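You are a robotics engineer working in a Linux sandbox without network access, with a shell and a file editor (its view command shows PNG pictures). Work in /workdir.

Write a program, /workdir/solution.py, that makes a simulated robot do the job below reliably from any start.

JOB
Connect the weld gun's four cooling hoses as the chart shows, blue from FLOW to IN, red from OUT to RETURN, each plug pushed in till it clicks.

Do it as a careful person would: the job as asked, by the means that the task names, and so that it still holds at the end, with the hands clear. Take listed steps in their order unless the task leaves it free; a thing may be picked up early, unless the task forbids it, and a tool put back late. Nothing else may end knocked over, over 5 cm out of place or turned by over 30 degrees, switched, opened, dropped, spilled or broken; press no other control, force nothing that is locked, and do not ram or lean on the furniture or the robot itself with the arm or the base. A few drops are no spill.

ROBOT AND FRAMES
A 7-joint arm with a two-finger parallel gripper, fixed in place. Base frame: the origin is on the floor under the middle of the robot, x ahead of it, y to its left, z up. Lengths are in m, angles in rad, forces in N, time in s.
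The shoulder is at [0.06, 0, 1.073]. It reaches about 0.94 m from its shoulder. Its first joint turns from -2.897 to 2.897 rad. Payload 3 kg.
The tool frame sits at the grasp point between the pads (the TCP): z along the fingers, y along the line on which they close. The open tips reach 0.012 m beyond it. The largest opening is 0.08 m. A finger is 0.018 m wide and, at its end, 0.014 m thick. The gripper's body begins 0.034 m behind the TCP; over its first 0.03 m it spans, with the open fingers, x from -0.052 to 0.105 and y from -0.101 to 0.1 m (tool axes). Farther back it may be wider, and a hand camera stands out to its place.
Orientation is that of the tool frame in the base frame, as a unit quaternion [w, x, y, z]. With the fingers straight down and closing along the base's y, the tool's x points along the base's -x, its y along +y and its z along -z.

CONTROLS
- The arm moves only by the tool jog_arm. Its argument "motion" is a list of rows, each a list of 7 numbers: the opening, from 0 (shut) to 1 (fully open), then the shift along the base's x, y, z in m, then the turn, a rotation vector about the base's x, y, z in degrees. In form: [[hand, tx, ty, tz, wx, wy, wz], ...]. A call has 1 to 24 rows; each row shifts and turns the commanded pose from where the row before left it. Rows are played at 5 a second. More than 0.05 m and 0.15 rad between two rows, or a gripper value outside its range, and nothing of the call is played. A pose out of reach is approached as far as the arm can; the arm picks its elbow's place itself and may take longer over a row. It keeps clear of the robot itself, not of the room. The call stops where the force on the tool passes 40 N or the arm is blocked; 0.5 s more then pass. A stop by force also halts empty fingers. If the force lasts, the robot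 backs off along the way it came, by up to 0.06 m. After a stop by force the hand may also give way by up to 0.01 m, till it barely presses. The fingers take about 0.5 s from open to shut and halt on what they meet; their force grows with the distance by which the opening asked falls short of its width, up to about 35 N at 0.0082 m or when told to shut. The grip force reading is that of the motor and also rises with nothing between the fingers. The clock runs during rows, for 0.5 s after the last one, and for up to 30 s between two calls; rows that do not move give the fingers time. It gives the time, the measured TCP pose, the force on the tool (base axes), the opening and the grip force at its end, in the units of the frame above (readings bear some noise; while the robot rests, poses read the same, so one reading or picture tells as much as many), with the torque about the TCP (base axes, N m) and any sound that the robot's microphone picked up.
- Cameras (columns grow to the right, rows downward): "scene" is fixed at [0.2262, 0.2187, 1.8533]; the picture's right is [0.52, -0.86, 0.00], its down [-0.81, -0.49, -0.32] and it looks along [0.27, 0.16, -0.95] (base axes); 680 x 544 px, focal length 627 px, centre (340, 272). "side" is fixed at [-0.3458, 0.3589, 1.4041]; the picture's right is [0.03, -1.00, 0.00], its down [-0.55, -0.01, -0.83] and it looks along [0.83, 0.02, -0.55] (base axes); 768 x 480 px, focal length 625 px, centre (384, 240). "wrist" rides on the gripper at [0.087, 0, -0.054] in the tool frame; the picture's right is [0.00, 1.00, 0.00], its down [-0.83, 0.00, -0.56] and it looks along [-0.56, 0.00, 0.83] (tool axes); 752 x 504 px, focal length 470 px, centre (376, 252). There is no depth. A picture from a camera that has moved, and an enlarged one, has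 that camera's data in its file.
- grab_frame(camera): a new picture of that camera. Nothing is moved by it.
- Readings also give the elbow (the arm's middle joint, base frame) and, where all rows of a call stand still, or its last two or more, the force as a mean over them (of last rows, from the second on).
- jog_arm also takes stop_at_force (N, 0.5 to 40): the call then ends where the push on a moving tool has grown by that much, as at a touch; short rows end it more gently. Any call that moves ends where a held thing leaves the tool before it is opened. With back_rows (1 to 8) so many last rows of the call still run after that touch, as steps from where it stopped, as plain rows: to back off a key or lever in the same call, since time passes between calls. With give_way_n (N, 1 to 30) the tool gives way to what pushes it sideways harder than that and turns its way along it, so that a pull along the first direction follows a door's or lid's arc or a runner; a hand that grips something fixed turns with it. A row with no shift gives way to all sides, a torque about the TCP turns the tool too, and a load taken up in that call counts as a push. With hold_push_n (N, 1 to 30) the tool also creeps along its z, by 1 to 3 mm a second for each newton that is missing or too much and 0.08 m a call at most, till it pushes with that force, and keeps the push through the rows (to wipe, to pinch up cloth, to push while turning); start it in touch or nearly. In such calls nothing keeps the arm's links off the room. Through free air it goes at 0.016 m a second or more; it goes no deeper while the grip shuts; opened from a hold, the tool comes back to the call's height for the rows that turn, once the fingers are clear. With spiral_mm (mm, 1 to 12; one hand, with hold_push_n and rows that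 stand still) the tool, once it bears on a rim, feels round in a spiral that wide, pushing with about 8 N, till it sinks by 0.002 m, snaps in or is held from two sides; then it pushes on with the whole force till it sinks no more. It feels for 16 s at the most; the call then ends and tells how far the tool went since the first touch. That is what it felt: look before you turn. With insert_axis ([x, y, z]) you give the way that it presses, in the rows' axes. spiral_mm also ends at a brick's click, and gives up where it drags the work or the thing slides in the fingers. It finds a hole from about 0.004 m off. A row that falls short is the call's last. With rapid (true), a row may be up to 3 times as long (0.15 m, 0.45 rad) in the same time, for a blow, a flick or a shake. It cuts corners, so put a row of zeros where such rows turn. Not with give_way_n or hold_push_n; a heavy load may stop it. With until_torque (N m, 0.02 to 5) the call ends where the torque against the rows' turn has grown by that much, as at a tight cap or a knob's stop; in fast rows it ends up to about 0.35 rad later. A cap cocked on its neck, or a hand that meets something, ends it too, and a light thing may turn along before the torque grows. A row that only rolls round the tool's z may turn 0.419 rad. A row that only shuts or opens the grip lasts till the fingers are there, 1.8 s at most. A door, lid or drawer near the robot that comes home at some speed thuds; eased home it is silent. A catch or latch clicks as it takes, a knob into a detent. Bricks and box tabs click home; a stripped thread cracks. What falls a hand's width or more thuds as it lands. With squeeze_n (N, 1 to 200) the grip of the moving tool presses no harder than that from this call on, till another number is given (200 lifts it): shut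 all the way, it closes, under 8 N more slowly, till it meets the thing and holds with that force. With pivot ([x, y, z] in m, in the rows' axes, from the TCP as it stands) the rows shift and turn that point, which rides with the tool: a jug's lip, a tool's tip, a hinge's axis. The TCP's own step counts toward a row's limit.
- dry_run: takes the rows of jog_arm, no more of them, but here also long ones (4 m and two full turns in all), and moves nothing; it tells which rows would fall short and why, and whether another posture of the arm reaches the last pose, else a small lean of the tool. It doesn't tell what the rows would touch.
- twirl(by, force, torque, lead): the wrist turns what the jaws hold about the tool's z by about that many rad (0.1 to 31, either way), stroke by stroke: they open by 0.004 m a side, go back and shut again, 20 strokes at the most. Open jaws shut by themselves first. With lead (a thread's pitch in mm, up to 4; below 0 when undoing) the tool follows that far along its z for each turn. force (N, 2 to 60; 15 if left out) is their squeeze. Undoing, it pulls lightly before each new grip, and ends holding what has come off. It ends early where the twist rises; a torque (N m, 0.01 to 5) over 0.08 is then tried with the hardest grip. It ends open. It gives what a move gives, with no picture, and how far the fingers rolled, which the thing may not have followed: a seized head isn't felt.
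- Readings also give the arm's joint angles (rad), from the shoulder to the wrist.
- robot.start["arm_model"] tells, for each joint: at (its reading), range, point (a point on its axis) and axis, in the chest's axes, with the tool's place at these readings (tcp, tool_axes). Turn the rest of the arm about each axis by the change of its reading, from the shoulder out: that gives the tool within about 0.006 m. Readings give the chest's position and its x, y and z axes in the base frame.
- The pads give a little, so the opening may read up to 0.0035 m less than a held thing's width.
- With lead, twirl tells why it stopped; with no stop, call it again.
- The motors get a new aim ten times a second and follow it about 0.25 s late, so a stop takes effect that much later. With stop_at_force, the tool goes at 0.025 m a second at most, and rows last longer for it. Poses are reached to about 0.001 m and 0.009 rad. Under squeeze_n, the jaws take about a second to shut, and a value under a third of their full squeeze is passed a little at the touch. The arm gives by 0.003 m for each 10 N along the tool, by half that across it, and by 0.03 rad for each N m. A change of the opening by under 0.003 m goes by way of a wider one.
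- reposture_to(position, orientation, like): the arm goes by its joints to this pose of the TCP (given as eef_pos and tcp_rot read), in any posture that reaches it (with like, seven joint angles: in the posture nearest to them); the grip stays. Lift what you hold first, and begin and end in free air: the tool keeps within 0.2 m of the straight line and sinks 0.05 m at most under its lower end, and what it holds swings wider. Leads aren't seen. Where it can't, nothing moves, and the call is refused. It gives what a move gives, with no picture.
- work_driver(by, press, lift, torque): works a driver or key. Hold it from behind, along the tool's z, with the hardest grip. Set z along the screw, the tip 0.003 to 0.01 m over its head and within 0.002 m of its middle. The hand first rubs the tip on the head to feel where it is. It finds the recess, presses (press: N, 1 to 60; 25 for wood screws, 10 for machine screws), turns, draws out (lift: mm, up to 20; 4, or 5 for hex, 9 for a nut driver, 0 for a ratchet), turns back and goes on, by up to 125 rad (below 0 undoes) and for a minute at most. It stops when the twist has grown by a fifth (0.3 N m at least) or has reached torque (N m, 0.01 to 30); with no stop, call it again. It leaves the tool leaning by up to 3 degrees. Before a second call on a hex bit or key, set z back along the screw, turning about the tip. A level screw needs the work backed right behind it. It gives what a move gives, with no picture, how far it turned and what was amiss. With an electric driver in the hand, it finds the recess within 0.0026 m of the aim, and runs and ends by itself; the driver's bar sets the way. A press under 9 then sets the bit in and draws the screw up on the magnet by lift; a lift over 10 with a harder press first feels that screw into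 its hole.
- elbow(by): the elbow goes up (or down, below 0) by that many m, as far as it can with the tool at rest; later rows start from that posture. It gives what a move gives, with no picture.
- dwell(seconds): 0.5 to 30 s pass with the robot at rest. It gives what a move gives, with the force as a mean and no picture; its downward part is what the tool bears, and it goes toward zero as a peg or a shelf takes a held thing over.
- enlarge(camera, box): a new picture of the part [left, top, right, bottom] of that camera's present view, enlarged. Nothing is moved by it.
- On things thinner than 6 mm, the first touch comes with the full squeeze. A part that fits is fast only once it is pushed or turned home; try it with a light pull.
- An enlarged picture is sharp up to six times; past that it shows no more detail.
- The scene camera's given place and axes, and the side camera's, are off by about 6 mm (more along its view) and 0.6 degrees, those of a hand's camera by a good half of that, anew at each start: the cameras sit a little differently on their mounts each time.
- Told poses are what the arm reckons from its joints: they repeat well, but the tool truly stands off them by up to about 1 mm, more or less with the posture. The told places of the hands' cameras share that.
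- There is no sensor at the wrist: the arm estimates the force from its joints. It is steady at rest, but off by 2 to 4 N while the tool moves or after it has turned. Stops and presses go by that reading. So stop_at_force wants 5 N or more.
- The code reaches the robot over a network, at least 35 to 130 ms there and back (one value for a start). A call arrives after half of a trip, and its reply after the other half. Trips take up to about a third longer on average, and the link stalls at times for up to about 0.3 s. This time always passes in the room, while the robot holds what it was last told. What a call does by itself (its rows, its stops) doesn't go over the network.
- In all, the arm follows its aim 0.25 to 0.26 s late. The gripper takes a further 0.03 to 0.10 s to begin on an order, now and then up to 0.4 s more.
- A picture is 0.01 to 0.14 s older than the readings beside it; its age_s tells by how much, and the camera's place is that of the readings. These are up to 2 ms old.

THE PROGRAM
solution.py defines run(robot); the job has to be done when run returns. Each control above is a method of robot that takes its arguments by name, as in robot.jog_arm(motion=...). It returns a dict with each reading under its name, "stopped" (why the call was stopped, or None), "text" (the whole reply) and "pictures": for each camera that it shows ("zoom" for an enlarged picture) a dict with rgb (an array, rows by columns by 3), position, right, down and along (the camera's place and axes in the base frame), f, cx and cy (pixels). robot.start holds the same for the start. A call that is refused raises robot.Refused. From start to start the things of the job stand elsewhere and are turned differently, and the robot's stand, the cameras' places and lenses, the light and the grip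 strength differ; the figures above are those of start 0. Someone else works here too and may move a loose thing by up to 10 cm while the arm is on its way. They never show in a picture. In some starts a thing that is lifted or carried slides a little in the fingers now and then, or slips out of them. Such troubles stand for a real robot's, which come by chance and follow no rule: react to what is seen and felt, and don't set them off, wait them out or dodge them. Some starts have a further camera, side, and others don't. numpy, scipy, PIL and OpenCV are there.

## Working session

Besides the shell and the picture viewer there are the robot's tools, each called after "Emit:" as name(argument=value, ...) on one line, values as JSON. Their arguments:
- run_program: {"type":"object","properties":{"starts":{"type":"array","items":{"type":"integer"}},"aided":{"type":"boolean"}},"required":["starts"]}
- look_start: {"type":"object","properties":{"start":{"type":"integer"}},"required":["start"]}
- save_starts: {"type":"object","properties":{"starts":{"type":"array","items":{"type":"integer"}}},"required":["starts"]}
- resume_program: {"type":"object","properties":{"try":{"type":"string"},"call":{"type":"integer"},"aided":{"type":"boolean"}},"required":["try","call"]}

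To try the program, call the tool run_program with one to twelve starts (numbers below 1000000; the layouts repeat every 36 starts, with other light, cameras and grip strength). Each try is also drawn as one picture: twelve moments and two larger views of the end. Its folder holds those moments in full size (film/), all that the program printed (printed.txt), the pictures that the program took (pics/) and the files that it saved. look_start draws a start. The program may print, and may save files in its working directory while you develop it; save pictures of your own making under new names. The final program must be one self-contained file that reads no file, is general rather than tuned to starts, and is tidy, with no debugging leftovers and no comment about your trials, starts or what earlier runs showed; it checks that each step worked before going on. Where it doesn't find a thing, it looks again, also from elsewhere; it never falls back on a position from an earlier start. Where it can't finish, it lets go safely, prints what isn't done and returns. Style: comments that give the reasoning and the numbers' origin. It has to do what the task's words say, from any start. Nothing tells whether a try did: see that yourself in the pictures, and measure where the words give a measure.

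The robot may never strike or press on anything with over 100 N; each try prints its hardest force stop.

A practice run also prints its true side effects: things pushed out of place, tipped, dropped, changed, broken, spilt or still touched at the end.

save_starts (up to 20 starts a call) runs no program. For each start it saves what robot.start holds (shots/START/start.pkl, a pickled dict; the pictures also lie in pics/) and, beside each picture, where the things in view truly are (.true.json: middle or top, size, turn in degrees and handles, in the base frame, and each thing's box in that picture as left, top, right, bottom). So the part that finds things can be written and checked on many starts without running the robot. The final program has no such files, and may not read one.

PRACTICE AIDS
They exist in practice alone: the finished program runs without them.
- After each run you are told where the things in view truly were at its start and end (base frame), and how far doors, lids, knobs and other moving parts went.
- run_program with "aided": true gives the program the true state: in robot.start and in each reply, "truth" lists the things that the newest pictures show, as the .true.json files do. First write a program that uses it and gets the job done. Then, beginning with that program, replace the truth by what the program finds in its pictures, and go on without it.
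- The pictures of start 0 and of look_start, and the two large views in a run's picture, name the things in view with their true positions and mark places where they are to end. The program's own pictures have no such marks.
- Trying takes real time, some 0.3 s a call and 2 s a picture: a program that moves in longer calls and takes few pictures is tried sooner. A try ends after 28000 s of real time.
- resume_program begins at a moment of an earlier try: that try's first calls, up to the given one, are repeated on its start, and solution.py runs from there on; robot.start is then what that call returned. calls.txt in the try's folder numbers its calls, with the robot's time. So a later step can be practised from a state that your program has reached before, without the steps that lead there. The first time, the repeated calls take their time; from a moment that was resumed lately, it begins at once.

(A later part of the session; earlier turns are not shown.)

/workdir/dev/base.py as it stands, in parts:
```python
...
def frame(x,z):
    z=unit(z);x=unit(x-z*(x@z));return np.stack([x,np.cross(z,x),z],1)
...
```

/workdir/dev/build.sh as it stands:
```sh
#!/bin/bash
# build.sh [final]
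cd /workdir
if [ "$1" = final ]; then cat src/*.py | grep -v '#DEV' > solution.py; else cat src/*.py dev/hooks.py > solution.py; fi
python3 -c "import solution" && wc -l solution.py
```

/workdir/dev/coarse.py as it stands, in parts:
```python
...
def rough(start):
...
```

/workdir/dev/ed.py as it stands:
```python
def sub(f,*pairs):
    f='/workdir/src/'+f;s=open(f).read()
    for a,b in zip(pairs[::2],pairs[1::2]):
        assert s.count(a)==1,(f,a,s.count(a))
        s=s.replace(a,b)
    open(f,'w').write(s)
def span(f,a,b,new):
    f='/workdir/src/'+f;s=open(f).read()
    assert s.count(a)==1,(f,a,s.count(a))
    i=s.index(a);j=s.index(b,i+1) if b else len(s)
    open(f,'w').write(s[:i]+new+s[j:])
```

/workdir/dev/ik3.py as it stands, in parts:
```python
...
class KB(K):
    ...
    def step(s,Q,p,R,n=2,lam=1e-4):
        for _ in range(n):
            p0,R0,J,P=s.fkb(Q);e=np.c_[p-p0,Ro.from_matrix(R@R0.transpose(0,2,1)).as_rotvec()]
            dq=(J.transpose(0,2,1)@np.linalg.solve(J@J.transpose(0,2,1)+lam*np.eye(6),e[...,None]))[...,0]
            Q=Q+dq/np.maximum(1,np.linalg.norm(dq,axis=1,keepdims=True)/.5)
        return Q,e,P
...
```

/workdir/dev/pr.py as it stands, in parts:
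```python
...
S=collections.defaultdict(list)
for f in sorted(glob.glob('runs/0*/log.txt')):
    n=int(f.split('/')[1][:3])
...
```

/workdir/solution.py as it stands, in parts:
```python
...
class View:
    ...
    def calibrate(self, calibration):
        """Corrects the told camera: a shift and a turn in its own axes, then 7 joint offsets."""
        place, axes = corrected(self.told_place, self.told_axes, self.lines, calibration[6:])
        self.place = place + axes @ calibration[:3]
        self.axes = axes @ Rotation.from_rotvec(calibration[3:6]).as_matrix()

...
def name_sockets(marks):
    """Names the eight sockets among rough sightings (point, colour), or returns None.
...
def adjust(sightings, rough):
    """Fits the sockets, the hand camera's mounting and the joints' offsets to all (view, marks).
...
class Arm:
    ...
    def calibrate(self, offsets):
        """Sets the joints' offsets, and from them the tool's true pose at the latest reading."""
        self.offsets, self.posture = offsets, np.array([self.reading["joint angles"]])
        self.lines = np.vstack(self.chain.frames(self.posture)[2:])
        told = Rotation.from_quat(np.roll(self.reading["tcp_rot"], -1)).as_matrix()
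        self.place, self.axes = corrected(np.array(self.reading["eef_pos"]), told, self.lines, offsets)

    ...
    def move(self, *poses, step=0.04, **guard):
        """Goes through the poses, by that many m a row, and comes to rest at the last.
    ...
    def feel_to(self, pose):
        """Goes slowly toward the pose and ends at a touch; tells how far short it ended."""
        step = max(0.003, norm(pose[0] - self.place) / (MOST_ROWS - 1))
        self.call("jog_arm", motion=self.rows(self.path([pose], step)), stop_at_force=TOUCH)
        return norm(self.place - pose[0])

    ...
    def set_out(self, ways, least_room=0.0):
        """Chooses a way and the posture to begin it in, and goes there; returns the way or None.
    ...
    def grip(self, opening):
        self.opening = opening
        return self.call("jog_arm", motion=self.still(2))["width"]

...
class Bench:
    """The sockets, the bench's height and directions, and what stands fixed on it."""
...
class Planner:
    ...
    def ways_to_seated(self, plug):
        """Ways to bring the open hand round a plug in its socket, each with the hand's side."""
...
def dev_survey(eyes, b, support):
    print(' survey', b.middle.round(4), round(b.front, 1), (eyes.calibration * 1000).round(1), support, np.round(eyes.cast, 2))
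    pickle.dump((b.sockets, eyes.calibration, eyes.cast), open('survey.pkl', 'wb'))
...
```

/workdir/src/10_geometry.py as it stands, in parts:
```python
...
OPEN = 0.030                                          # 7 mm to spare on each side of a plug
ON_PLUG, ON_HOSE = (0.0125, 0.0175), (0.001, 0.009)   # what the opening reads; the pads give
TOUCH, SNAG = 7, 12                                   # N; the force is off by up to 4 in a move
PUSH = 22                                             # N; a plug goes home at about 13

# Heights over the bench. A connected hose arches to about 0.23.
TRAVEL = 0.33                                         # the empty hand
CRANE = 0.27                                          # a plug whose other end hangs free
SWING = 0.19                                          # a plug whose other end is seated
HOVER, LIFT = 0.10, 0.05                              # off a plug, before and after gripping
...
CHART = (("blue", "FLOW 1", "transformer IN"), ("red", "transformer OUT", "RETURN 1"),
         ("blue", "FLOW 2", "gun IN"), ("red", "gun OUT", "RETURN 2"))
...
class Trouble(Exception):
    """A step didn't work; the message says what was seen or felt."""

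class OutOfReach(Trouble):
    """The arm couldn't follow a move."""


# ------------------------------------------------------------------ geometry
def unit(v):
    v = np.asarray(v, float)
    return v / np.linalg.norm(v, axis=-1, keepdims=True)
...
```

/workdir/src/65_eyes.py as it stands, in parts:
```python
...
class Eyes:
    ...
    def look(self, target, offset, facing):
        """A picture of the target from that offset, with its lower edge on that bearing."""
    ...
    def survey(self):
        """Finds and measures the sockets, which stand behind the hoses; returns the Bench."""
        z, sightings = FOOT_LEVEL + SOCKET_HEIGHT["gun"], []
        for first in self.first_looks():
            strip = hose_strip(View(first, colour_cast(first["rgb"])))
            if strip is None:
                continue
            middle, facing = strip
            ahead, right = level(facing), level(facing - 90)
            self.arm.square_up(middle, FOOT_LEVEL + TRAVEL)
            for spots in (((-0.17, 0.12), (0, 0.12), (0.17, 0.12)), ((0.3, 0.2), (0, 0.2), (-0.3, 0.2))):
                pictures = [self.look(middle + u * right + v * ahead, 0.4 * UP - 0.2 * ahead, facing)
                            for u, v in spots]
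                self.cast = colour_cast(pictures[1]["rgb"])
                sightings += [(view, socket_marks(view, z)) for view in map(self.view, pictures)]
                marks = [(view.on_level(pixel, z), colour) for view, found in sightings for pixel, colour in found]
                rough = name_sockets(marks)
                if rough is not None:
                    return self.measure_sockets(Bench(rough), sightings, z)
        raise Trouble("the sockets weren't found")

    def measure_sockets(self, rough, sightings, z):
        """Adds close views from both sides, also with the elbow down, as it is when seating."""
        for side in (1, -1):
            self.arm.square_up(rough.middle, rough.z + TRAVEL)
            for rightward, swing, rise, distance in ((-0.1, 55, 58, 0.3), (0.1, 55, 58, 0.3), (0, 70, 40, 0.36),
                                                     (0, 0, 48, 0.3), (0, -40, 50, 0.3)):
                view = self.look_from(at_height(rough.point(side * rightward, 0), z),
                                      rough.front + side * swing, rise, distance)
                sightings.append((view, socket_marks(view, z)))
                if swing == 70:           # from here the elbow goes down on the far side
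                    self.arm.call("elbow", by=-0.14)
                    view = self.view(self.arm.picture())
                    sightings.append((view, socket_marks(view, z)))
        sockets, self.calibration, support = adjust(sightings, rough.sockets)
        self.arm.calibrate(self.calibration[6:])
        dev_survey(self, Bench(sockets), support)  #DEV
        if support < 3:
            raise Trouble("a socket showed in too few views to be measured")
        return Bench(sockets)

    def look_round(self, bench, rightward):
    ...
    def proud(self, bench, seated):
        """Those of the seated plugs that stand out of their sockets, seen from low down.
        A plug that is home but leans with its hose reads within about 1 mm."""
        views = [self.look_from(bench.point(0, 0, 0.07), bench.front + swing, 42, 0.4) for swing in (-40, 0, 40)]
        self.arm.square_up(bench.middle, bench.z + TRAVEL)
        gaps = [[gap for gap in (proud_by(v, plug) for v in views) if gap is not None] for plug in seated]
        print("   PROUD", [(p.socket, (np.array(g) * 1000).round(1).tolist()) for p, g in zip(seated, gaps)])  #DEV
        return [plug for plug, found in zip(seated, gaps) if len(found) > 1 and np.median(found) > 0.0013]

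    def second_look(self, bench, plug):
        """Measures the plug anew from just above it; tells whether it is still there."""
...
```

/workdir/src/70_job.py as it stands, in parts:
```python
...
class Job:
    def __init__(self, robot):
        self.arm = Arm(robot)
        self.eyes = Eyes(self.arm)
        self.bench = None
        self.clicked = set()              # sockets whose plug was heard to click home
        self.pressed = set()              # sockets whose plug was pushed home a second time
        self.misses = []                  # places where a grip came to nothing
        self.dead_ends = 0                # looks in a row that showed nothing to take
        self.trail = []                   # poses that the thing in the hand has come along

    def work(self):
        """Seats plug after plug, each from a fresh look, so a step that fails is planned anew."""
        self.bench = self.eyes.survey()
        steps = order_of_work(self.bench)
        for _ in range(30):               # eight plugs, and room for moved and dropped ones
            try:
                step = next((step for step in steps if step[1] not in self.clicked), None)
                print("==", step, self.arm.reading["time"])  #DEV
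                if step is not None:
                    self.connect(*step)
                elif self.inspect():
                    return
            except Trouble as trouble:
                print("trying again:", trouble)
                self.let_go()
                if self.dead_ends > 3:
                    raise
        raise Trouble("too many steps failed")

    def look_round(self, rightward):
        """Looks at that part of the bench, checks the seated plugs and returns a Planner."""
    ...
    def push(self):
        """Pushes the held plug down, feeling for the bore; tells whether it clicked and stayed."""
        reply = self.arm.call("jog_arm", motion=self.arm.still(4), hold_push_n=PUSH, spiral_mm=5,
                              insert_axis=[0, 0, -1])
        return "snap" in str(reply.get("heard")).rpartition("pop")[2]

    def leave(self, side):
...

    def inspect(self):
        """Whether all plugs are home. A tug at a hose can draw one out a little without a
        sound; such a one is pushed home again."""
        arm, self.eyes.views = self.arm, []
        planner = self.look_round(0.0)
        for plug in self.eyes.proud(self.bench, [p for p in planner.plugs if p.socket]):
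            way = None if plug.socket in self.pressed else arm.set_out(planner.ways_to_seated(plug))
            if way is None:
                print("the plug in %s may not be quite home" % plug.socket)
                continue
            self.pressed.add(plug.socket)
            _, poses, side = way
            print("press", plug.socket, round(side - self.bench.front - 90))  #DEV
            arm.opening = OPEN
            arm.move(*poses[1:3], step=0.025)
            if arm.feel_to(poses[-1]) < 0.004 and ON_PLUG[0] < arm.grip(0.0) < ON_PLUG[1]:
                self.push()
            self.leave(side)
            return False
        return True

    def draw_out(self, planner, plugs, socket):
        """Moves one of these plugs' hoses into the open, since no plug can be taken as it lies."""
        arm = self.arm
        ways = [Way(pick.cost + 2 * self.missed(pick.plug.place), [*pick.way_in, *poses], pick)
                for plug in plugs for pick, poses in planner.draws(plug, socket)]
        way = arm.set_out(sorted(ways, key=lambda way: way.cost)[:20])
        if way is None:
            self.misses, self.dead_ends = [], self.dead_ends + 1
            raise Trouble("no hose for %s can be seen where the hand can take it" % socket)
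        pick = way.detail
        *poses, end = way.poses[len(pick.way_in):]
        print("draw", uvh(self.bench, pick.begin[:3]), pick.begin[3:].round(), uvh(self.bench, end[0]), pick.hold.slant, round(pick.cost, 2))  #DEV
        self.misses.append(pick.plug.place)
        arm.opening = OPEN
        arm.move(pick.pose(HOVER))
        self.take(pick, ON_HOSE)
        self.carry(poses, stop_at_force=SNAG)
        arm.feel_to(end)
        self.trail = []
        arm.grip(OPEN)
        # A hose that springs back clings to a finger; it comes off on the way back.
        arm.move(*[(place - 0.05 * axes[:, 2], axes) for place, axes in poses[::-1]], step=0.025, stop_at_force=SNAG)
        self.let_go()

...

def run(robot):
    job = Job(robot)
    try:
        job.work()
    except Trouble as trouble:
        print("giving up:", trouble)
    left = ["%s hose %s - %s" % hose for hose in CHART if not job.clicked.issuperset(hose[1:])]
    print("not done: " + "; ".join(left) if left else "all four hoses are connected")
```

```bash
cd /workdir && grep -H 'trying again\|giving up' runs/0[345]*/log.txt | sed 's/runs\///; s/\/log.txt//' | cut -c1-170
```

```text
030_start21:trying again: the plug is no longer where it was seen
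030_start22:trying again: the plug didn't click into RETURN 2
030_start22:trying again: the plug is no longer where it was seen
030_start22:trying again: the plug is no longer where it was seen
030_start22:trying again: the plug is no longer where it was seen
030_start22:trying again: the plug is no longer where it was seen
030_start22:trying again: the plug is no longer where it was seen
030_start22:trying again: the plug is no longer where it was seen
030_start22:trying again: the plug is no longer where it was seen
030_start22:trying again: the plug is no longer where it was seen
030_start22:trying again: the plug didn't click into FLOW 2
030_start23:trying again: the arm couldn't follow its way
030_start27:trying again: the hand met something on its way down
034_start31:trying again: the arm couldn't follow its way
034_start32:trying again: the arm couldn't follow its way
034_start32:trying again: the plug sits in the hand so that it can't be seated
034_start32:trying again: no plug shows squarely between the pads
034_start32:trying again: no plug shows squarely between the pads
034_start32:trying again: no plug shows squarely between the pads
034_start32:trying again: no plug shows squarely between the pads
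034_start32:trying again: the plug sits in the hand so that it can't be seated
034_start32:trying again: the plug sits in the hand so that it can't be seated
034_start32:trying again: the plug sits in the hand so that it can't be seated
034_start32:trying again: no plug shows squarely between the pads
034_start32:trying again: no plug shows squarely between the pads
034_start32:trying again: no plug shows squarely between the pads
034_start32:trying again: the plug didn't click into transformer IN
034_start32:trying again: the plug didn't click into transformer IN
034_start32:trying again: the plug didn't click into transformer IN
034_start32:trying again: no plug shows squarely between the pads
034_start34:trying again: the plug sits in the hand so that it can't be seated
034_start34:trying again: the plug sits in the hand so that it can't be seated
034_start35:trying again: the arm couldn't follow its way
034_start35:trying again: the hand met something on its way down
034_start35:trying again: the hand met something on its way down
034_start35:trying again: the hand met something on its way down
035_start40:trying again: the arm couldn't follow its way
035_start72:trying again: the plug didn't click into transformer IN
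041_start68:trying again: the wrist has no room left to push
042_start3601:trying again: the hand met something on its way down
042_start3601:trying again: the arm couldn't follow its way
042_start3601:trying again: the arm couldn't follow its way
042_start3601:trying again: the arm couldn't follow its way
042_start3601:trying again: the arm couldn't follow its way
042_start3601:trying again: the arm couldn't follow its way
042_start3601:trying again: the arm couldn't follow its way
042_start3601:trying again: the arm couldn't follow its way
042_start3601:trying again: the arm couldn't follow its way
042_start3601:trying again: the arm couldn't follow its way
042_start3601:trying again: a move was cut short: stopped in row 3: the force on the tool changed by as much as was asked; the commanded pose now lies on the row's line, 
042_start3899:trying again: the arm fell short of its pose
042_start3976:trying again: the plug sits in the hand so that it can't be seated
042_start3976:trying again: the plug sits in the hand so that it can't be seated
042_start3976:trying again: the arm couldn't follow its way
045_start28:trying again: the wrist has no room left to push
045_start29:trying again: the plug sits in the hand so that it can't be seated
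045_start29:trying again: the arm couldn't follow its way
045_start3601:trying again: the arm couldn't follow its way
046_start3601:trying again: a move was cut short: stopped in row 4: the force on the tool changed by as much as was asked; the commanded pose now lies on the row's line, 
046_start3976:trying again: the hand met something on its way down
046_start3976:trying again: the hand met something on its way down
046_start3976:trying again: the hand met something on its way down
046_start3976:trying again: the hand met something on its way down
046_start3976:trying again: the arm couldn't follow its way
046_start3976:trying again: the plug sits in the hand so that it can't be seated
046_start3976:trying again: the plug sits in the hand so that it can't be seated
046_start3976:trying again: the plug sits in the hand so that it can't be seated
046_start3976:trying again: the arm couldn't follow its way
047_start3976:trying again: the fingers shut to 0.0 mm, not on one plug or hose
047_start3976:trying again: the plug didn't click into RETURN 2
047_start3976:trying again: no plug shows squarely between the pads
047_start3976:trying again: the plug has slid so that the hand has no room at FLOW 2
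047_start3976:trying again: the plug has slid so that the hand has no room at FLOW 2
```

```bash
cd /workdir && mkdir -p dev/bak/c7 && cp src/*.py dev/bak/c7/ && cat > src/00_doc.py <<'E'
"""Connects the weld gun's four cooling hoses: blue from FLOW to IN, red from OUT to RETURN.

1. Survey. A fixed camera shows roughly where the hoses lie. The hand camera then measures
   the eight sockets behind them from many sides, and with them its own mounting.
2. For each of the eight plugs: look round, find the plugs and trace their hoses, choose a
   grip, a way and a posture together, and look once more just before gripping. Over the
   socket, measure how the plug sits in the pads, then push it in till it is heard to click.
   A hose whose plug can't be taken as it lies is first drawn into the open.
3. Inspect. A plug that a tug at its hose has drawn out a little is pushed home again.

A step that fails raises Trouble; what the hand holds is then laid back, and the step is
planned anew from a fresh look.

Lengths are in m. Bearings, slants and dips are in degrees, joint angles in rad. A pose is
(place of the TCP, tool axes as columns), in the base frame.
"""
E
python3 - <<'E'
exec(open('/workdir/dev/ed.py').read())
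sub('10_geometry.py','''PUSH = 22                                             # N; a plug goes home at about 13
''','''PUSH = 22                                             # N; a plug goes home at about 13

# The most that a plug which is home seems to stand out of its socket. The reading scatters
# by 0.35 mm, about -0.5 mm for blue and 0.2 mm for red, whose edges blur differently.
HOME_WITHIN = {"blue": 0.0006, "red": 0.0012}
''','''class OutOfReach(Trouble):
    """The arm couldn't follow a move."""
''','''class OutOfReach(Trouble):
    """The arm couldn't follow a move."""


# What ends a step. The last two come from a fit to a picture that shows nothing like its model.
SETBACKS = (Trouble, ValueError, IndexError)
''')
sub('65_eyes.py','''        """Those of the seated plugs that stand out of their sockets, seen from low down.
        A plug that is home but leans with its hose reads within about 1 mm."""
''','''        """Those of the seated plugs that stand out of their sockets, seen from low down."""
''','''        return [plug for plug, found in zip(seated, gaps) if len(found) > 1 and np.median(found) > 0.0013]
''','''        return [plug for plug, found in zip(seated, gaps)
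                if len(found) > 1 and np.median(found) > HOME_WITHIN[plug.colour]]
''','''                rough = name_sockets(marks)
                if rough is not None:
                    return self.measure_sockets(Bench(rough), sightings, z)
''','''                rough = name_sockets(marks)
                bench = rough and self.measure_sockets(Bench(rough), sightings, z)
                if bench:
                    return bench
''','''        """Adds close views from both sides, also with the elbow down, as it is when seating."""
''','''        """Adds close views from both sides, also with the elbow down, as it is when seating.
        Returns the Bench, or None if a socket showed in too few of them to be trusted."""
''','''        sockets, self.calibration, support = adjust(sightings, rough.sockets)
        self.arm.calibrate(self.calibration[6:])
        dev_survey(self, Bench(sockets), support)  #DEV
        if support < 3:
            raise Trouble("a socket showed in too few views to be measured")
        return Bench(sockets)
''','''        sockets, calibration, support = adjust(sightings, rough.sockets)
        if support < 3:
            return None
        self.calibration = calibration
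        self.arm.calibrate(calibration[6:])
        dev_survey(self, Bench(sockets), support)  #DEV
        return Bench(sockets)
''')
sub('70_job.py','''        self.pressed = set()              # sockets whose plug was pushed home a second time
''','''        self.pressed = {}                 # sockets whose plug stood out: was it pushed home again?
''','''            except Trouble as trouble:
                print("trying again:", trouble)''','''            except SETBACKS as trouble:
                print("trying again:", trouble)''','for _ in range(30): ','for _ in range(40): ')
span('70_job.py','    def inspect(self):','    def draw_out(self','''    def inspect(self):
        """A tug at a hose can draw a plug out a little without a sound. Pushes such a one home
        again, once for each socket; tells whether there was none left to push."""
        arm, self.eyes.views = self.arm, []
        planner = self.look_round(0.0)
        for plug in self.eyes.proud(self.bench, [p for p in planner.plugs if p.socket]):
            if plug.socket in self.pressed:
                continue
            self.pressed[plug.socket] = False
            way = arm.set_out(planner.ways_to_seated(plug))
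            if way is not None:
                print("press", plug.socket, round(way.detail - self.bench.front - 90))  #DEV
                arm.opening = OPEN
                arm.move(*way.poses[1:3], step=0.025)
                if arm.feel_to(way.poses[-1]) < 0.004 and ON_PLUG[0] < arm.grip(0.0) < ON_PLUG[1]:
                    self.push()
                    self.pressed[plug.socket] = True
                self.leave(way.detail)
            return False
        return True

''')
span('70_job.py','def run(robot):',None,'''def run(robot):
    job = Job(robot)
    try:
        job.work()
    except SETBACKS as trouble:
        print("giving up:", trouble)
    left = ["%s hose %s - %s" % hose for hose in CHART if not job.clicked.issuperset(hose[1:])]
    left += ["the plug in %s may not be quite home" % name for name, home in job.pressed.items() if not home]
    print("not done: " + "; ".join(left) if left else "all four hoses are connected")
''')
E
cat dev/ed.py; sed -n '/def inspect/,/def draw_out/p' src/70_job.py; dev/build.sh final; awk '{ if (length>110) n++; if (length>100) m++; if (length>mx) mx=length } END {print n, m, mx}' solution.py
```

```text
def sub(f,*pairs):
    f='/workdir/src/'+f;s=open(f).read()
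    for a,b in zip(pairs[::2],pairs[1::2]):
        assert s.count(a)==1,(f,a,s.count(a))
        s=s.replace(a,b)
    open(f,'w').write(s)
def span(f,a,b,new):
    f='/workdir/src/'+f;s=open(f).read()
    assert s.count(a)==1,(f,a,s.count(a))
    i=s.index(a);j=s.index(b,i+1) if b else len(s)
    open(f,'w').write(s[:i]+new+s[j:])
    def inspect(self):
        """A tug at a hose can draw a plug out a little without a sound. Pushes such a one home
        again, once for each socket; tells whether there was none left to push."""
        arm, self.eyes.views = self.arm, []
        planner = self.look_round(0.0)
        for plug in self.eyes.proud(self.bench, [p for p in planner.plugs if p.socket]):
            if plug.socket in self.pressed:
                continue
            self.pressed[plug.socket] = False
            way = arm.set_out(planner.ways_to_seated(plug))
            if way is not None:
                print("press", plug.socket, round(way.detail - self.bench.front - 90))  #DEV
                arm.opening = OPEN
                arm.move(*way.poses[1:3], step=0.025)
                if arm.feel_to(way.poses[-1]) < 0.004 and ON_PLUG[0] < arm.grip(0.0) < ON_PLUG[1]:
                    self.push()
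                    self.pressed[plug.socket] = True
                self.leave(way.detail)
            return False
        return True

    def draw_out(self, planner, plugs, socket):
1600 solution.py
27 72 117
```

```bash
cd /workdir && dev/build.sh && cat >> solution.py <<'E'
HOME_WITHIN = {"blue": -1, "red": -1}
E
```

```text
1661 solution.py
```

Emit:
run_program(starts=[1,4,16,22])

```text
start 1: the program ran to its end; ended at 856 s after 454 calls; force stops 0; side effects: none; picture: runs/051_start1/film.png
truly, at the start (base frame, m): blue hose middle [0.222, 0.551, 0.744]; blue hose plug middle [0.091, 0.675, 0.748], turned -133.0 degrees; blue hose plug middle [0.352, 0.425, 0.748], turned -133.0 degrees; red hose middle [0.351, 0.483, 0.744]; red hose plug middle [0.236, 0.623, 0.748], turned -140.0 degrees; red hose plug middle [0.464, 0.341, 0.748], turned -140.0 degrees; blue hose middle [0.633, 0.236, 0.744]; blue hose plug middle [0.503, 0.361, 0.748], turned -133.0 degrees; blue hose plug middle [0.763, 0.109, 0.748], turned -133.0 degrees; red hose middle [0.713, 0.204, 0.744]; red hose plug middle [0.592, 0.337, 0.748], turned -141.0 degrees; red hose plug middle [0.813, 0.051, 0.748], turned -142.0 degrees
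truly, at the end (base frame, m): blue hose middle [0.612, 0.446, 0.904]; blue hose plug middle [0.669, 0.391, 0.815], turned -131.0 degrees; blue hose plug middle [0.57, 0.449, 0.809], turned 59.0 degrees; red hose middle [0.493, 0.573, 0.886]; red hose plug middle [0.565, 0.544, 0.809], turned -64.0 degrees; red hose plug middle [0.408, 0.61, 0.831], turned 148.0 degrees; blue hose middle [0.479, 0.592, 0.905]; blue hose plug middle [0.45, 0.653, 0.831], turned 173.0 degrees; blue hose plug middle [0.519, 0.5, 0.809], turned 87.0 degrees; red hose middle [0.659, 0.44, 0.901]; red hose plug middle [0.615, 0.493, 0.809], turned -131.0 degrees; red hose plug middle [0.709, 0.351, 0.815], turned 118.0 degrees
press transformer IN -10
press transformer OUT -110
press RETURN 1 -90
press FLOW 2 -85
press gun IN -90
press gun OUT -95
press RETURN 2 -95
not done: the plug in RETURN 1 may not be quite home; the plug in RETURN 2 may not be quite home

start 4: the program ran to its end; ended at 1255 s after 659 calls; force stops 0; side effects: none; picture: runs/051_start4/film.png
truly, at the start (base frame, m): blue hose middle [0.343, 0.449, 0.744]; blue hose plug middle [0.226, 0.587, 0.748], turned -139.0 degrees; blue hose plug middle [0.459, 0.31, 0.748], turned -139.0 degrees; red hose middle [0.305, 0.595, 0.744]; red hose plug middle [0.18, 0.725, 0.748], turned -135.0 degrees; red hose plug middle [0.43, 0.463, 0.748], turned -135.0 degrees; blue hose middle [0.741, 0.271, 0.744]; blue hose plug middle [0.601, 0.384, 0.748], turned -135.0 degrees; blue hose plug middle [0.854, 0.126, 0.748], turned -135.0 degrees; red hose middle [0.632, 0.308, 0.744]; red hose plug middle [0.495, 0.426, 0.748], turned -130.0 degrees; red hose plug middle [0.768, 0.188, 0.748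], turned -130.0 degrees
truly, at the end (base frame, m): blue hose middle [0.645, 0.472, 0.904]; blue hose plug middle [0.705, 0.426, 0.815], turned -171.0 degrees; blue hose plug middle [0.605, 0.484, 0.809], turned 55.0 degrees; red hose middle [0.546, 0.657, 0.865]; red hose plug middle [0.443, 0.645, 0.831], turned -111.0 degrees; red hose plug middle [0.6, 0.58, 0.809], turned 58.0 degrees; blue hose middle [0.502, 0.618, 0.904]; blue hose plug middle [0.486, 0.688, 0.831], turned 110.0 degrees; blue hose plug middle [0.554, 0.535, 0.81], turned -161.0 degrees; red hose middle [0.687, 0.47, 0.901]; red hose plug middle [0.65, 0.529, 0.809], turned -143.0 degrees; red hose plug middle [0.744, 0.386, 0.815], turned 101.0 degrees
draw [-304   -7   76] [-97.  63. -97.] [-289 -139  107] 40.0 2.15
press transformer OUT -95
press RETURN 1 -95
press FLOW 2 -85
press gun IN -90
press gun OUT -95
press RETURN 2 -95
not done: the plug in RETURN 1 may not be quite home; the plug in RETURN 2 may not be quite home

start 16: the program ran to its end; ended at 1040 s after 501 calls; force stops 0; side effects: none; picture: runs/051_start16/film.png
truly, at the start (base frame, m): blue hose middle [0.174, 0.427, 0.744]; blue hose plug middle [0.044, 0.554, 0.748], turned -134.0 degrees; blue hose plug middle [0.302, 0.299, 0.748], turned -134.0 degrees; red hose middle [0.296, 0.454, 0.749]; red hose plug middle [0.149, 0.557, 0.748], turned -127.0 degrees; red hose plug middle [0.437, 0.339, 0.748], turned -127.0 degrees; blue hose middle [0.513, 0.254, 0.744]; blue hose plug middle [0.376, 0.373, 0.748], turned -129.0 degrees; blue hose plug middle [0.655, 0.142, 0.748], turned -129.0 degrees; red hose middle [0.524, 0.16, 0.744]; red hose plug middle [0.361, 0.237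, 0.748], turned -115.0 degrees; red hose plug middle [0.687, 0.081, 0.748], turned -115.0 degrees
truly, at the end (base frame, m): blue hose middle [0.406, 0.509, 0.909]; blue hose plug middle [0.449, 0.429, 0.809], turned -93.0 degrees; blue hose plug middle [0.38, 0.582, 0.831], turned -55.0 degrees; red hose middle [0.419, 0.504, 0.91]; red hose plug middle [0.337, 0.539, 0.831], turned 139.0 degrees; red hose plug middle [0.493, 0.473, 0.809], turned 52.0 degrees; blue hose middle [0.578, 0.342, 0.896]; blue hose plug middle [0.599, 0.32, 0.815], turned -144.0 degrees; blue hose plug middle [0.5, 0.378, 0.809], turned 141.0 degrees; red hose middle [0.592, 0.373, 0.899]; red hose plug middle [0.545, 0.423, 0.809], turned -128.0 degrees; red hose plug middle [0.638, 0.28, 0.815], turned 119.0 degrees
press transformer IN -175
press transformer OUT -100
press RETURN 1 -90
press FLOW 2 -80
press gun IN -80
press gun OUT -90
press RETURN 2 -95
not done: the plug in RETURN 1 may not be quite home; the plug in RETURN 2 may not be quite home

start 22: the program ran to its end; ended at 880 s after 459 calls; force stops 0; side effects: none; picture: runs/051_start22/film.png
truly, at the start (base frame, m): blue hose middle [0.239, 0.646, 0.744]; blue hose plug middle [0.099, 0.761, 0.748], turned -129.0 degrees; blue hose plug middle [0.378, 0.53, 0.748], turned 50.0 degrees; red hose middle [0.349, 0.594, 0.744]; red hose plug middle [0.259, 0.752, 0.748], turned -140.0 degrees; red hose plug middle [0.469, 0.456, 0.748], turned -144.0 degrees; blue hose middle [0.568, 0.282, 0.744]; blue hose plug middle [0.432, 0.4, 0.748], turned -130.0 degrees; blue hose plug middle [0.704, 0.162, 0.748], turned -130.0 degrees; red hose middle [0.559, 0.183, 0.744]; red hose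 plug middle [0.452, 0.329, 0.748], turned -143.0 degrees; red hose plug middle [0.665, 0.036, 0.748], turned -143.0 degrees
truly, at the end (base frame, m): blue hose middle [0.647, 0.417, 0.899]; blue hose plug middle [0.571, 0.449, 0.809], turned -72.0 degrees; blue hose plug middle [0.67, 0.391, 0.815], turned 71.0 degrees; red hose middle [0.673, 0.433, 0.905]; red hose plug middle [0.709, 0.351, 0.815], turned -73.0 degrees; red hose plug middle [0.615, 0.493, 0.809], turned 44.0 degrees; blue hose middle [0.478, 0.586, 0.907]; blue hose plug middle [0.45, 0.653, 0.831], turned 122.0 degrees; blue hose plug middle [0.519, 0.5, 0.81], turned 95.0 degrees; red hose middle [0.487, 0.576, 0.882]; red hose plug middle [0.408, 0.61, 0.831], turned -35.0 degrees; red hose plug middle [0.565, 0.544, 0.809], turned 89.0 degrees
press transformer IN -10
press transformer OUT -95
press RETURN 1 -90
press FLOW 2 -85
press gun IN -80
press gun OUT -90
press RETURN 2 -95
not done: the plug in RETURN 1 may not be quite home; the plug in RETURN 2 may not be quite home
```

```bash
cd /workdir && sed -n '/^== None/,$p' runs/051_start1/log.txt | grep -v PROUD | cut -c1-200 | head -70; echo; grep -c . runs/051_start4/log.txt; grep '^==\|trying\|^draw' runs/051_start4/log.txt | cut -c1-150;  grep '^==\|trying\|^draw' runs/051_start16/log.txt | cut -c1-150
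```

```text
== None 481.4
  look 11 call 267
     0 blue FLOW 1 end [-190   77  125]
     1 blue transformer IN end [-170 -152  332]
      room 13 cost 0.6 room 0.38
      room 14 cost 0.6 room 0.41
      room 38 cost 0.6 room 0.49
      room 12 cost 0.7 room 0.32
      room 37 cost 0.7 room 0.38
      room 11 cost 0.7 room 0.33
      room 36 cost 0.7 room 0.41
      room 10 cost 0.7 room 0.30
      room 35 cost 0.7 room 0.36
      room 9 cost 0.7 room 0.27
      room 34 cost 0.7 room 0.29
      room 8 cost 0.7 room 0.26
      room 39 cost 0.8 room 0.49
      room 7 cost 1.0 room 0.36
      set out 34 [-0.2 -0.3  1.1  2.3 -0.3  0.3  0.8] off 0.02 room 0.27
press FLOW 1 -110
== None 529.0
  look 12 call 290
      room 2 cost 1.8 room -9.00
      room 15 cost 1.9 room -9.00
      room 1 cost 1.9 room -9.00
      room 14 cost 2.2 room -9.00
      room 0 cost 2.2 room -9.00
      room 13 cost 2.7 room 0.83
      room 16 cost 2.8 room -9.00
      set out 13 [ 0.5  0.2  0.3  1.8  0.9  1.2 -1.8] off 0.01 room 0.81
press transformer IN -10
== None 574.7
  look 13 call 313
     0 blue FLOW 1 end [-236  110  167]
     1 blue transformer IN end [-331  220   91]
      room 16 cost 0.8 room 0.33
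      room 15 cost 0.8 room 0.29
      room 17 cost 0.9 room 0.32
      room 14 cost 0.9 room 0.32
      room 18 cost 0.9 room 0.29
      room 19 cost 0.9 room 0.26
      room 13 cost 1.0 room 0.29
      room 20 cost 1.0 room 0.34
      room 53 cost 1.0 room 0.49
      room 52 cost 1.0 room 0.46
      room 21 cost 1.0 room 0.33
      room 54 cost 1.0 room 0.48
      room 12 cost 1.0 room 0.32
      room 51 cost 1.0 room 0.44
      room 22 cost 1.0 room 0.40
      room 55 cost 1.0 room 0.47
      room 56 cost 1.1 room 0.41
      room 50 cost 1.1 room 0.44
      room 11 cost 1.1 room 0.31
      room 57 cost 1.1 room 0.37
      room 23 cost 1.1 room 0.36
      room 58 cost 1.1 room 0.37
      room 49 cost 1.2 room 0.41
      room 59 cost 1.2 room 0.46
      room 10 cost 1.2 room 0.30
      room 60 cost 1.2 room 0.50
      room 48 cost 1.2 room 0.39
      room 61 cost 1.2 room 0.49
      room 9 cost 1.3 room 0.29
      set out 16 [-0.4 -0.5  1.5  2.2 -0.2  0.4  1. ] off 0.06 room 0.27
press transformer OUT -110
== None 623.2
  look 14 call 336
     0 blue FLOW 1 end [-237  107  168]
     1 blue transformer IN end [-314  196  108]

603
== ('red', 'gun OUT', 'RETURN 2') 47.8
== ('red', 'RETURN 2', 'gun OUT') 95.3
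== ('blue', 'transformer IN', 'FLOW 1') 139.5
== ('red', 'RETURN 1', 'transformer OUT') 188.9
== ('blue', 'FLOW 1', 'transformer IN') 233.0
== ('red', 'transformer OUT', 'RETURN 1') 306.0
== ('blue', 'FLOW 2', 'gun IN') 356.9
== ('blue', 'gun IN', 'FLOW 2') 439.6
== None 483.5
== None 531.0
== None 580.8
trying again: no plug shows any more in FLOW 1, transformer IN
== ('blue', 'transformer IN', 'FLOW 1') 592.5
trying again: the plug is no longer where it was seen
== ('blue', 'transformer IN', 'FLOW 1') 622.3
== ('blue', 'FLOW 1', 'transformer IN') 684.9
draw [-294  -24   86] [-82.  61. -82.] [-289 -139  107] 40.0 1.74
trying again: the fingers shut to 0.0 mm, not on one plug or hose
== ('blue', 'FLOW 1', 'transformer IN') 735.2
trying again: no hose for FLOW 1 can be seen where the hand can take it
== ('blue', 'FLOW 1', 'transformer IN') 762.8
draw [-302  -12   77] [-93.  58. -93.] [-289 -139  107] 40.0 1.61
trying again: the fingers shut to 0.0 mm, not on one plug or hose
== ('blue', 'FLOW 1', 'transformer IN') 811.7
trying again: no hose for FLOW 1 can be seen where the hand can take it
== ('blue', 'FLOW 1', 'transformer IN') 839.1
trying again: no hose for FLOW 1 can be seen where the hand can take it
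== ('blue', 'FLOW 1', 'transformer IN') 867.0
draw [-304   -7   76] [-97.  63. -97.] [-289 -139  107] 40.0 2.15
== ('blue', 'FLOW 1', 'transformer IN') 936.8
== None 979.7
== None 1026.4
== None 1061.6
== None 1107.0
== None 1151.0
== None 1198.3
== None 1234.1
== ('red', 'transformer OUT', 'RETURN 1') 51.7
draw [-287 -148    4] [-41.   0. -41.] [-367 -165   20] 0.0 0.35
== ('red', 'transformer OUT', 'RETURN 1') 154.1
== ('red', 'RETURN 1', 'transformer OUT') 205.7
== ('red', 'gun OUT', 'RETURN 2') 253.1
== ('red', 'RETURN 2', 'gun OUT') 302.4
== ('blue', 'FLOW 1', 'transformer IN') 347.0
== ('blue', 'transformer IN', 'FLOW 1') 421.2
== ('blue', 'FLOW 2', 'gun IN') 470.5
draw [301 -88   4] [-37.   0. -37.] [ 280 -165   20] 0.0 0.88
== ('blue', 'FLOW 2', 'gun IN') 543.5
== ('blue', 'gun IN', 'FLOW 2') 607.2
== None 653.1
== None 700.4
== None 748.2
== None 796.2
== None 835.9
== None 885.9
== None 932.7
== None 980.3
== None 1017.8
```

```bash
cd /workdir && sed -n '/^== None/,$p' runs/051_start4/log.txt | grep -v 'PROUD\|  room' | cut -c1-220 | head -30; for s in 1 16 22; do echo; sed -n '/^== None/,$p' runs/051_start$s/log.txt | grep  'press\|  call' | cut -c1-220; done
```

```text
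== None 483.5
  look 11 call 269
     0 blue FLOW 1 end [-184   59  157]
     1 blue transformer IN end [-169 -178  347]
     2 red transformer OUT end [-312  156   92]
     3 red RETURN 1 end [-242   59  161]
      set out 34 [ 1.6  0.  -0.8  2.2 -0.7  0.3  0.9] off 0.30 room 0.18
press FLOW 1 -105
== None 531.0
  look 12 call 292
     0 blue FLOW 1 end [-170  -97  289]
     1 blue transformer IN end [-168 -177  350]
     2 red transformer OUT end [-300  142  103]
     3 red RETURN 1 end [-242   69  157]
      set out 13 [ 0.5  0.2  0.2  1.8  0.9  1.2 -1.8] off 0.01 room 0.63
press transformer IN -10
      call 308 580.8 jog_arm  {'heard': 'pop'} [-2.2, 13.2, -27.3] [0.5104, 0.5847, 1.0566]
== None 580.8
      call 309 583.9 reposture_to  {'heard': 'pop'} [0.2, -0.6, -3.5] [0.3813, 0.3151, 1.0712]
      call 310 586.0 jog_arm  {'heard': 'thud, thud'} [-0.5, 0.9, -2.4] [0.3205, 0.436, 1.1672]
trying again: no plug shows any more in FLOW 1, transformer IN
== ('blue', 'transformer IN', 'FLOW 1') 592.5
  look 13 call 324
     0 red transformer OUT end [-444  138   68]
     1 red RETURN 1 end [  87 -114  351]
     2 blue FLOW 2 end [ 113 -115  372]
     3 blue gun IN end [-52  48 153]
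     6 blue [ -35 -209    9] head 48 dip -8 sc 0.61 end [-255 -186    5]
   picks [(6, 42.0, 0, 0.0), (6, 35.0, 0, 0.7)]
      set out 0 [ 0.7 -0.2  0.2  2.4 -0.8  0.7 -1.7] off 0.01 room 0.48

press FLOW 1 -110
press transformer IN -10
press transformer OUT -110
press RETURN 1 -90
      call 347 654.8 jog_arm stopped in row 16: the force on the tool changed by as much as was asked; the commanded po {} [-1.9, -1.7, 2.6] [0.5485, 0.528, 0.8346]
press FLOW 2 -85
press gun IN -90
press gun OUT -95
press RETURN 2 -95
      call 437 830.0 jog_arm stopped in row 16: the force on the tool changed by as much as was asked; the commanded po {} [-2.1, -2.1, 2.9] [0.5961, 0.4773, 0.8353]

press FLOW 1 -85
press transformer IN -175
press transformer OUT -100
press RETURN 1 -90
      call 394 830.7 jog_arm stopped in row 15: the force on the tool changed by as much as was asked; the commanded po {} [-1.2, -3.9, 3.0] [0.4742, 0.4552, 0.8362]
press FLOW 2 -80
press gun IN -80
press gun OUT -90
press RETURN 2 -95
      call 484 1012.5 jog_arm stopped in row 15: the force on the tool changed by as much as was asked; the commanded po {} [-5.2, -2.4, 0.8] [0.525, 0.4072, 0.836]

press FLOW 1 -85
press transformer IN -10
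press transformer OUT -95
press RETURN 1 -90
      call 352 679.8 jog_arm stopped in row 17: the force on the tool changed by as much as was asked; the commanded po {} [-2.3, -1.2, 3.3] [0.5482, 0.5288, 0.8319]
press FLOW 2 -85
press gun IN -80
press gun OUT -90
press RETURN 2 -95
      call 442 854.3 jog_arm stopped in row 16: the force on the tool changed by as much as was asked; the commanded po {} [-2.2, -3.4, 3.3] [0.5971, 0.4788, 0.8339]
```

View /workdir/runs/051_start4/film.png

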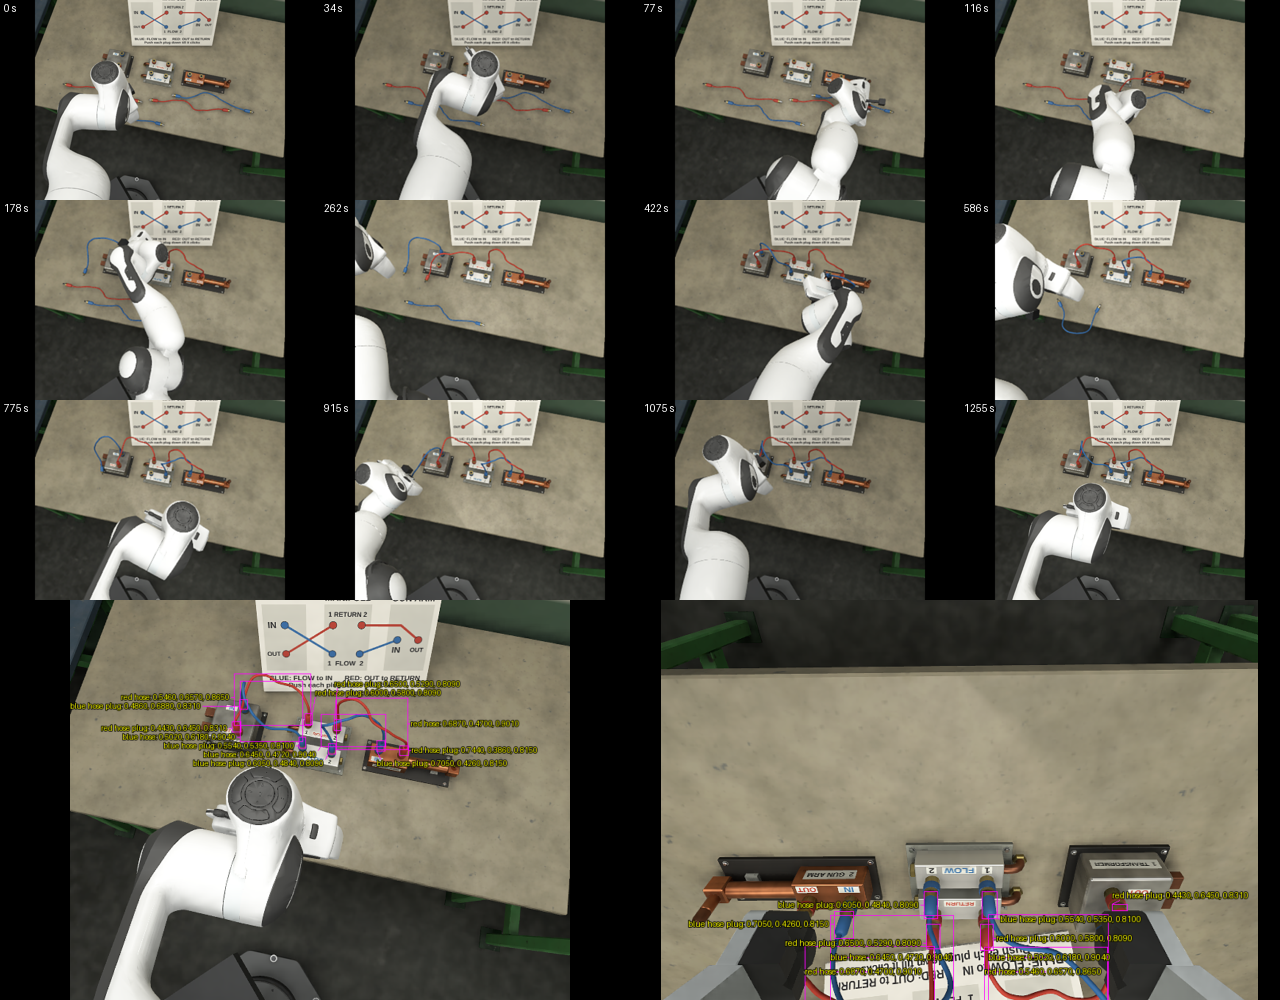

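```bash
cd /workdir && for f in runs/042_start3675 runs/030_start21 runs/030_start24 runs/024_start17 runs/024_start19; do echo $f; sed -n '/^== None/,$p' $f/log.txt | grep  'press\|  call\|PROUD\|home' | cut -c1-300; done; for s in 1 16 22; do grep PROUD runs/051_start$s/log.txt | sed -n '1p;$p' | cut -c1-300; done;  sed -n '/^== None/,$p' runs/051_start16/log.txt | grep -B2 '^press' | cut -c1-100
```

```text
runs/042_start3675
   PROUD [('FLOW 1', [-1.3, -0.7, 0.1]), ('transformer IN', [-1.0, 0.6]), ('transformer OUT', [-1.3, 0.0, 1.6]), ('RETURN 1', [1.7, 0.9, 1.4]), ('FLOW 2', [-0.7, -0.9, -0.8]), ('gun IN', [0.4, -0.6, -1.1]), ('gun OUT', [1.3, 0.7, -0.1]), ('RETURN 2', [1.0, -0.1, -0.3])]
press RETURN 1 -95
      call 305 568.4 jog_arm stopped in row 17: the force on the tool changed by as much as was asked; the commanded po {} [-2.8, -2.5, 3.4] [0.5824, 0.4256, 0.8332]
   PROUD [('FLOW 1', [-0.0, 0.5, 0.8]), ('transformer IN', [-0.6, 0.5]), ('transformer OUT', [-1.3, 0.1, 1.2]), ('RETURN 1', [0.3, -0.1, 1.6]), ('FLOW 2', [0.1, -0.3, 0.3]), ('gun IN', [-0.8, -0.8, -1.7]), ('gun OUT', [0.4, 1.1, -0.8]), ('RETURN 2', [1.0, -0.2, -0.4])]
runs/030_start21
   PROUD [('transformer OUT', [-0.9, 0.1, 1.7]), ('RETURN 1', [1.2, 1.4, 1.4]), ('gun OUT', [1.6, 1.1, 0.3]), ('RETURN 2', [1.7, 2.0, 1.2]), ('FLOW 1', [-1.0, -0.1, 0.2]), ('transformer IN', [-0.9, 0.7]), ('FLOW 2', [-1.2, -0.8, -1.0]), ('gun IN', [-0.6, -0.5, -1.7])]
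press RETURN 1 -95
      call 284 493.2 jog_arm stopped in row 18: the force on the tool changed by as much as was asked; the commanded po {} [-1.8, -1.3, 3.6] [0.5846, 0.4234, 0.8304]
   PROUD [('transformer OUT', [-0.8, 0.2, 1.3]), ('RETURN 1', [1.3, 0.7, 1.8]), ('gun OUT', [1.1, 1.0, 0.1]), ('RETURN 2', [2.3, 1.3, 1.0]), ('FLOW 1', [-0.0, 0.8, 0.7]), ('transformer IN', [-0.8, 1.0]), ('FLOW 2', [0.2, -0.1, -0.0]), ('gun IN', [-0.5, -0.8, -1.2])]
the plug in RETURN 1 may not be quite home
press RETURN 2 -95
      call 305 526.6 jog_arm stopped in row 17: the force on the tool changed by as much as was asked; the commanded po {} [-1.9, -3.2, 1.4] [0.6326, 0.3714, 0.8326]
   PROUD [('transformer OUT', [-0.7, 0.1, 1.5]), ('RETURN 1', [1.1, 1.4, 1.1]), ('gun OUT', [1.2, 0.7, -0.8]), ('RETURN 2', [1.7, 0.7]), ('FLOW 1', [0.3, 1.3, 0.8]), ('transformer IN', [-0.9, 1.1]), ('FLOW 2', [0.4, 0.2, -0.1]), ('gun IN', [-0.8, -0.2, -1.0])]
runs/030_start24
   PROUD [('transformer OUT', [-1.0, -0.1, 0.8]), ('RETURN 1', [1.3, 1.3, 1.5]), ('gun OUT', [1.6, -0.2, -0.6]), ('RETURN 2', [0.3, -0.0, -0.5]), ('FLOW 1', [-1.3, -0.6, 0.5]), ('transformer IN', [-0.3, 0.7]), ('FLOW 2', [-0.3, -0.4, -0.2]), ('gun IN', [-0.2, -0.6, -1.5])]
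press RETURN 1 -90
      call 275 450.9 jog_arm stopped in row 16: the force on the tool changed by as much as was asked; the commanded po {} [-2.5, -1.9, 3.5] [0.5827, 0.4922, 0.834]
   PROUD [('transformer OUT', [-1.1, -0.2, 0.9]), ('RETURN 1', [0.7, 1.4, 1.7]), ('gun OUT', [0.9, 0.2, -0.4]), ('RETURN 2', [0.7, 0.2, 0.1]), ('FLOW 1', [-0.0, 0.7, 0.6]), ('transformer IN', [-0.4, 0.4]), ('FLOW 2', [-0.2, 0.3, -0.1]), ('gun IN', [-0.3, -0.6, -1.7])]
the plug in RETURN 1 may not be quite home
runs/024_start17
   PROUD [('transformer OUT', [-1.3, -0.5, 0.6]), ('RETURN 1', [0.6, 0.5, 1.2]), ('gun OUT', [2.8, 1.2]), ('RETURN 2', [0.9, 1.4, 0.1]), ('FLOW 1', [-0.7, -0.9, -0.4]), ('transformer IN', [-0.4, 0.7]), ('FLOW 2', [-0.8, -0.7, -0.6]), ('gun IN', [-0.3])]
press gun OUT -35
   PROUD [('transformer OUT', [-1.0, -0.1, 0.6]), ('RETURN 1', [1.0, 0.6, 0.6]), ('gun OUT', [1.1, -0.0]), ('RETURN 2', [1.5, 1.0, 0.2]), ('FLOW 1', [-0.4, -0.7, -0.2]), ('transformer IN', [-0.5, 0.9]), ('FLOW 2', [-0.3, -0.6, -0.2]), ('gun IN', [-0.0, -0.7])]
runs/024_start19
   PROUD [('transformer OUT', [-1.1, 0.3, 1.4]), ('RETURN 1', [1.1, 1.5, 1.5]), ('gun OUT', [1.5, 1.2, 0.3]), ('RETURN 2', [1.4, 0.7, 0.5]), ('FLOW 1', [-1.3, -0.2, 0.6]), ('transformer IN', [-0.1, 1.0]), ('FLOW 2', [-0.3, -0.2, -0.4]), ('gun IN', [-0.5, -0.6, -1.3])]
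press RETURN 1 -90
      call 290 484.3 jog_arm stopped in row 18: the force on the tool changed by as much as was asked; the commanded po {} [-3.4, -2.1, 2.3] [0.5131, 0.5659, 0.8328]
   PROUD [('transformer OUT', [-1.1, 0.5, 1.4]), ('RETURN 1', [1.1, -0.1, 1.3]), ('gun OUT', [1.2, 0.8, 0.4]), ('RETURN 2', [0.7, 0.6, 0.5]), ('FLOW 1', [0.2, 1.0, 1.5]), ('transformer IN', [-0.4, 0.9]), ('FLOW 2', [0.2, 0.9, 0.4]), ('gun IN', [0.2, -0.4, -1.1])]
   PROUD [('FLOW 1', [-1.0, -0.8, -1.2]), ('transformer IN', [-1.2, 0.2]), ('transformer OUT', [-1.1, -0.3, 0.9]), ('RETURN 1', [0.3, -0.6, 0.6]), ('FLOW 2', [-0.7, -1.0, -0.7]), ('gun IN', [-0.9, -0.7, -1.3]), ('gun OUT', [0.2, 0.3, -1.5]), ('RETURN 2', [0.8, 0.1, -0.4])]
   PROUD [('FLOW 1', [-0.5, 0.1, 0.1]), ('transformer IN', [-0.3]), ('transformer OUT', [-1.9, -1.0, 0.4]), ('RETURN 1', [0.1, 0.2, 0.2]), ('FLOW 2', [-0.3, 0.1, -0.2]), ('gun IN', [-0.1, -1.3, -1.6]), ('gun OUT', [1.5, -0.3, -1.5]), ('RETURN 2', [0.2, 1.7, -0.8])]
   PROUD [('FLOW 1', [-0.9, -1.1, -0.5]), ('transformer IN', [-0.6, 0.3]), ('transformer OUT', [-1.1, -0.2, 0.1]), ('RETURN 1', [-0.3, 0.2, 0.3]), ('FLOW 2', [0.0, -0.8, -1.1]), ('gun IN', [-0.3, -1.1, -1.6]), ('gun OUT', [1.2, 0.2, 0.1]), ('RETURN 2', [1.2, 0.2, 0.2])]
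   PROUD [('FLOW 1', [-0.5, 0.2, 0.8]), ('transformer IN', [-1.0, 0.0]), ('transformer OUT', [-1.2, -0.7, -0.1]), ('RETURN 1', [-0.7, 0.1, 0.2]), ('FLOW 2', [0.2, 0.5, 0.1]), ('gun IN', [-0.3, -1.1, -1.7]), ('gun OUT', [0.6, -0.0, -0.8]), ('RETURN 2', [1.3, 0.7, -0.3])]
   PROUD [('FLOW 1', [-0.4, -0.8, -0.4]), ('transformer IN', [-0.6, -0.3]), ('transformer OUT', [-1.4, -0.7, 0.0]), ('RETURN 1', [0.2, 0.4, 0.8]), ('FLOW 2', [0.3, -0.6, -1.1]), ('gun IN', [-0.0, -0.8, -1.2]), ('gun OUT', [1.1, 0.6, -0.4]), ('RETURN 2', [0.8, 0.3, -0.8])]
   PROUD [('FLOW 1', [-0.0, 0.8, 0.8]), ('transformer IN', [-0.4, 0.4]), ('transformer OUT', [-1.5, -1.1, -0.0]), ('RETURN 1', [0.3, 0.4, 0.7]), ('FLOW 2', [0.8, 0.3, -0.3]), ('gun IN', [-0.1, -0.5, -0.9]), ('gun OUT', [0.5, 0.5, -1.3]), ('RETURN 2', [1.0, 0.7, -0.4])]
      room 34 cost 1.1 room 0.22
      set out 14 [ 2.  -1.2 -1.1  2.6 -1.7  0.9  1. ] off 0.13 room 0.27
press FLOW 1 -85
--
      room 0 cost 2.3 room 0.21
      set out 15 [ 2.2  1.  -1.3  1.3  0.2  1.6  1.7] off 0.06 room 0.26
press transformer IN -175
--
      room 51 cost 1.0 room 0.24
      set out 56 [ 0.4 -0.5  0.8  2.5 -0.2  0.3  0.8] off 0.01 room 0.26
press transformer OUT -100
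--
      room 2 cost 6.5 room 0.36
      set out 10 [-1.   0.9  1.9  2.4 -1.5  0.8  1. ] off 0.03 room 0.49
press RETURN 1 -90
--
      room 39 cost 0.8 room 0.37
      set out 36 [ 0.6 -0.5  0.1  2.6  0.7  0.3 -0.9] off 0.02 room 0.27
press FLOW 2 -80
--
      room 14 cost 1.1 room 0.46
      set out 15 [ 1.  -0.3 -0.5  2.5  0.9  0.3 -1.3] off 0.01 room 0.45
press gun IN -80
--
      room 33 cost 0.9 room 0.75
      set out 27 [ 0.9 -0.3 -0.5  2.4  0.5  0.3 -0.9] off 0.08 room 0.47
press gun OUT -90
--
      room 4 cost 6.7 room 0.36
      set out 10 [ 2.2 -1.2 -1.2  2.4 -1.6  1.   1. ] off 0.04 room 0.26
press RETURN 2 -95
```

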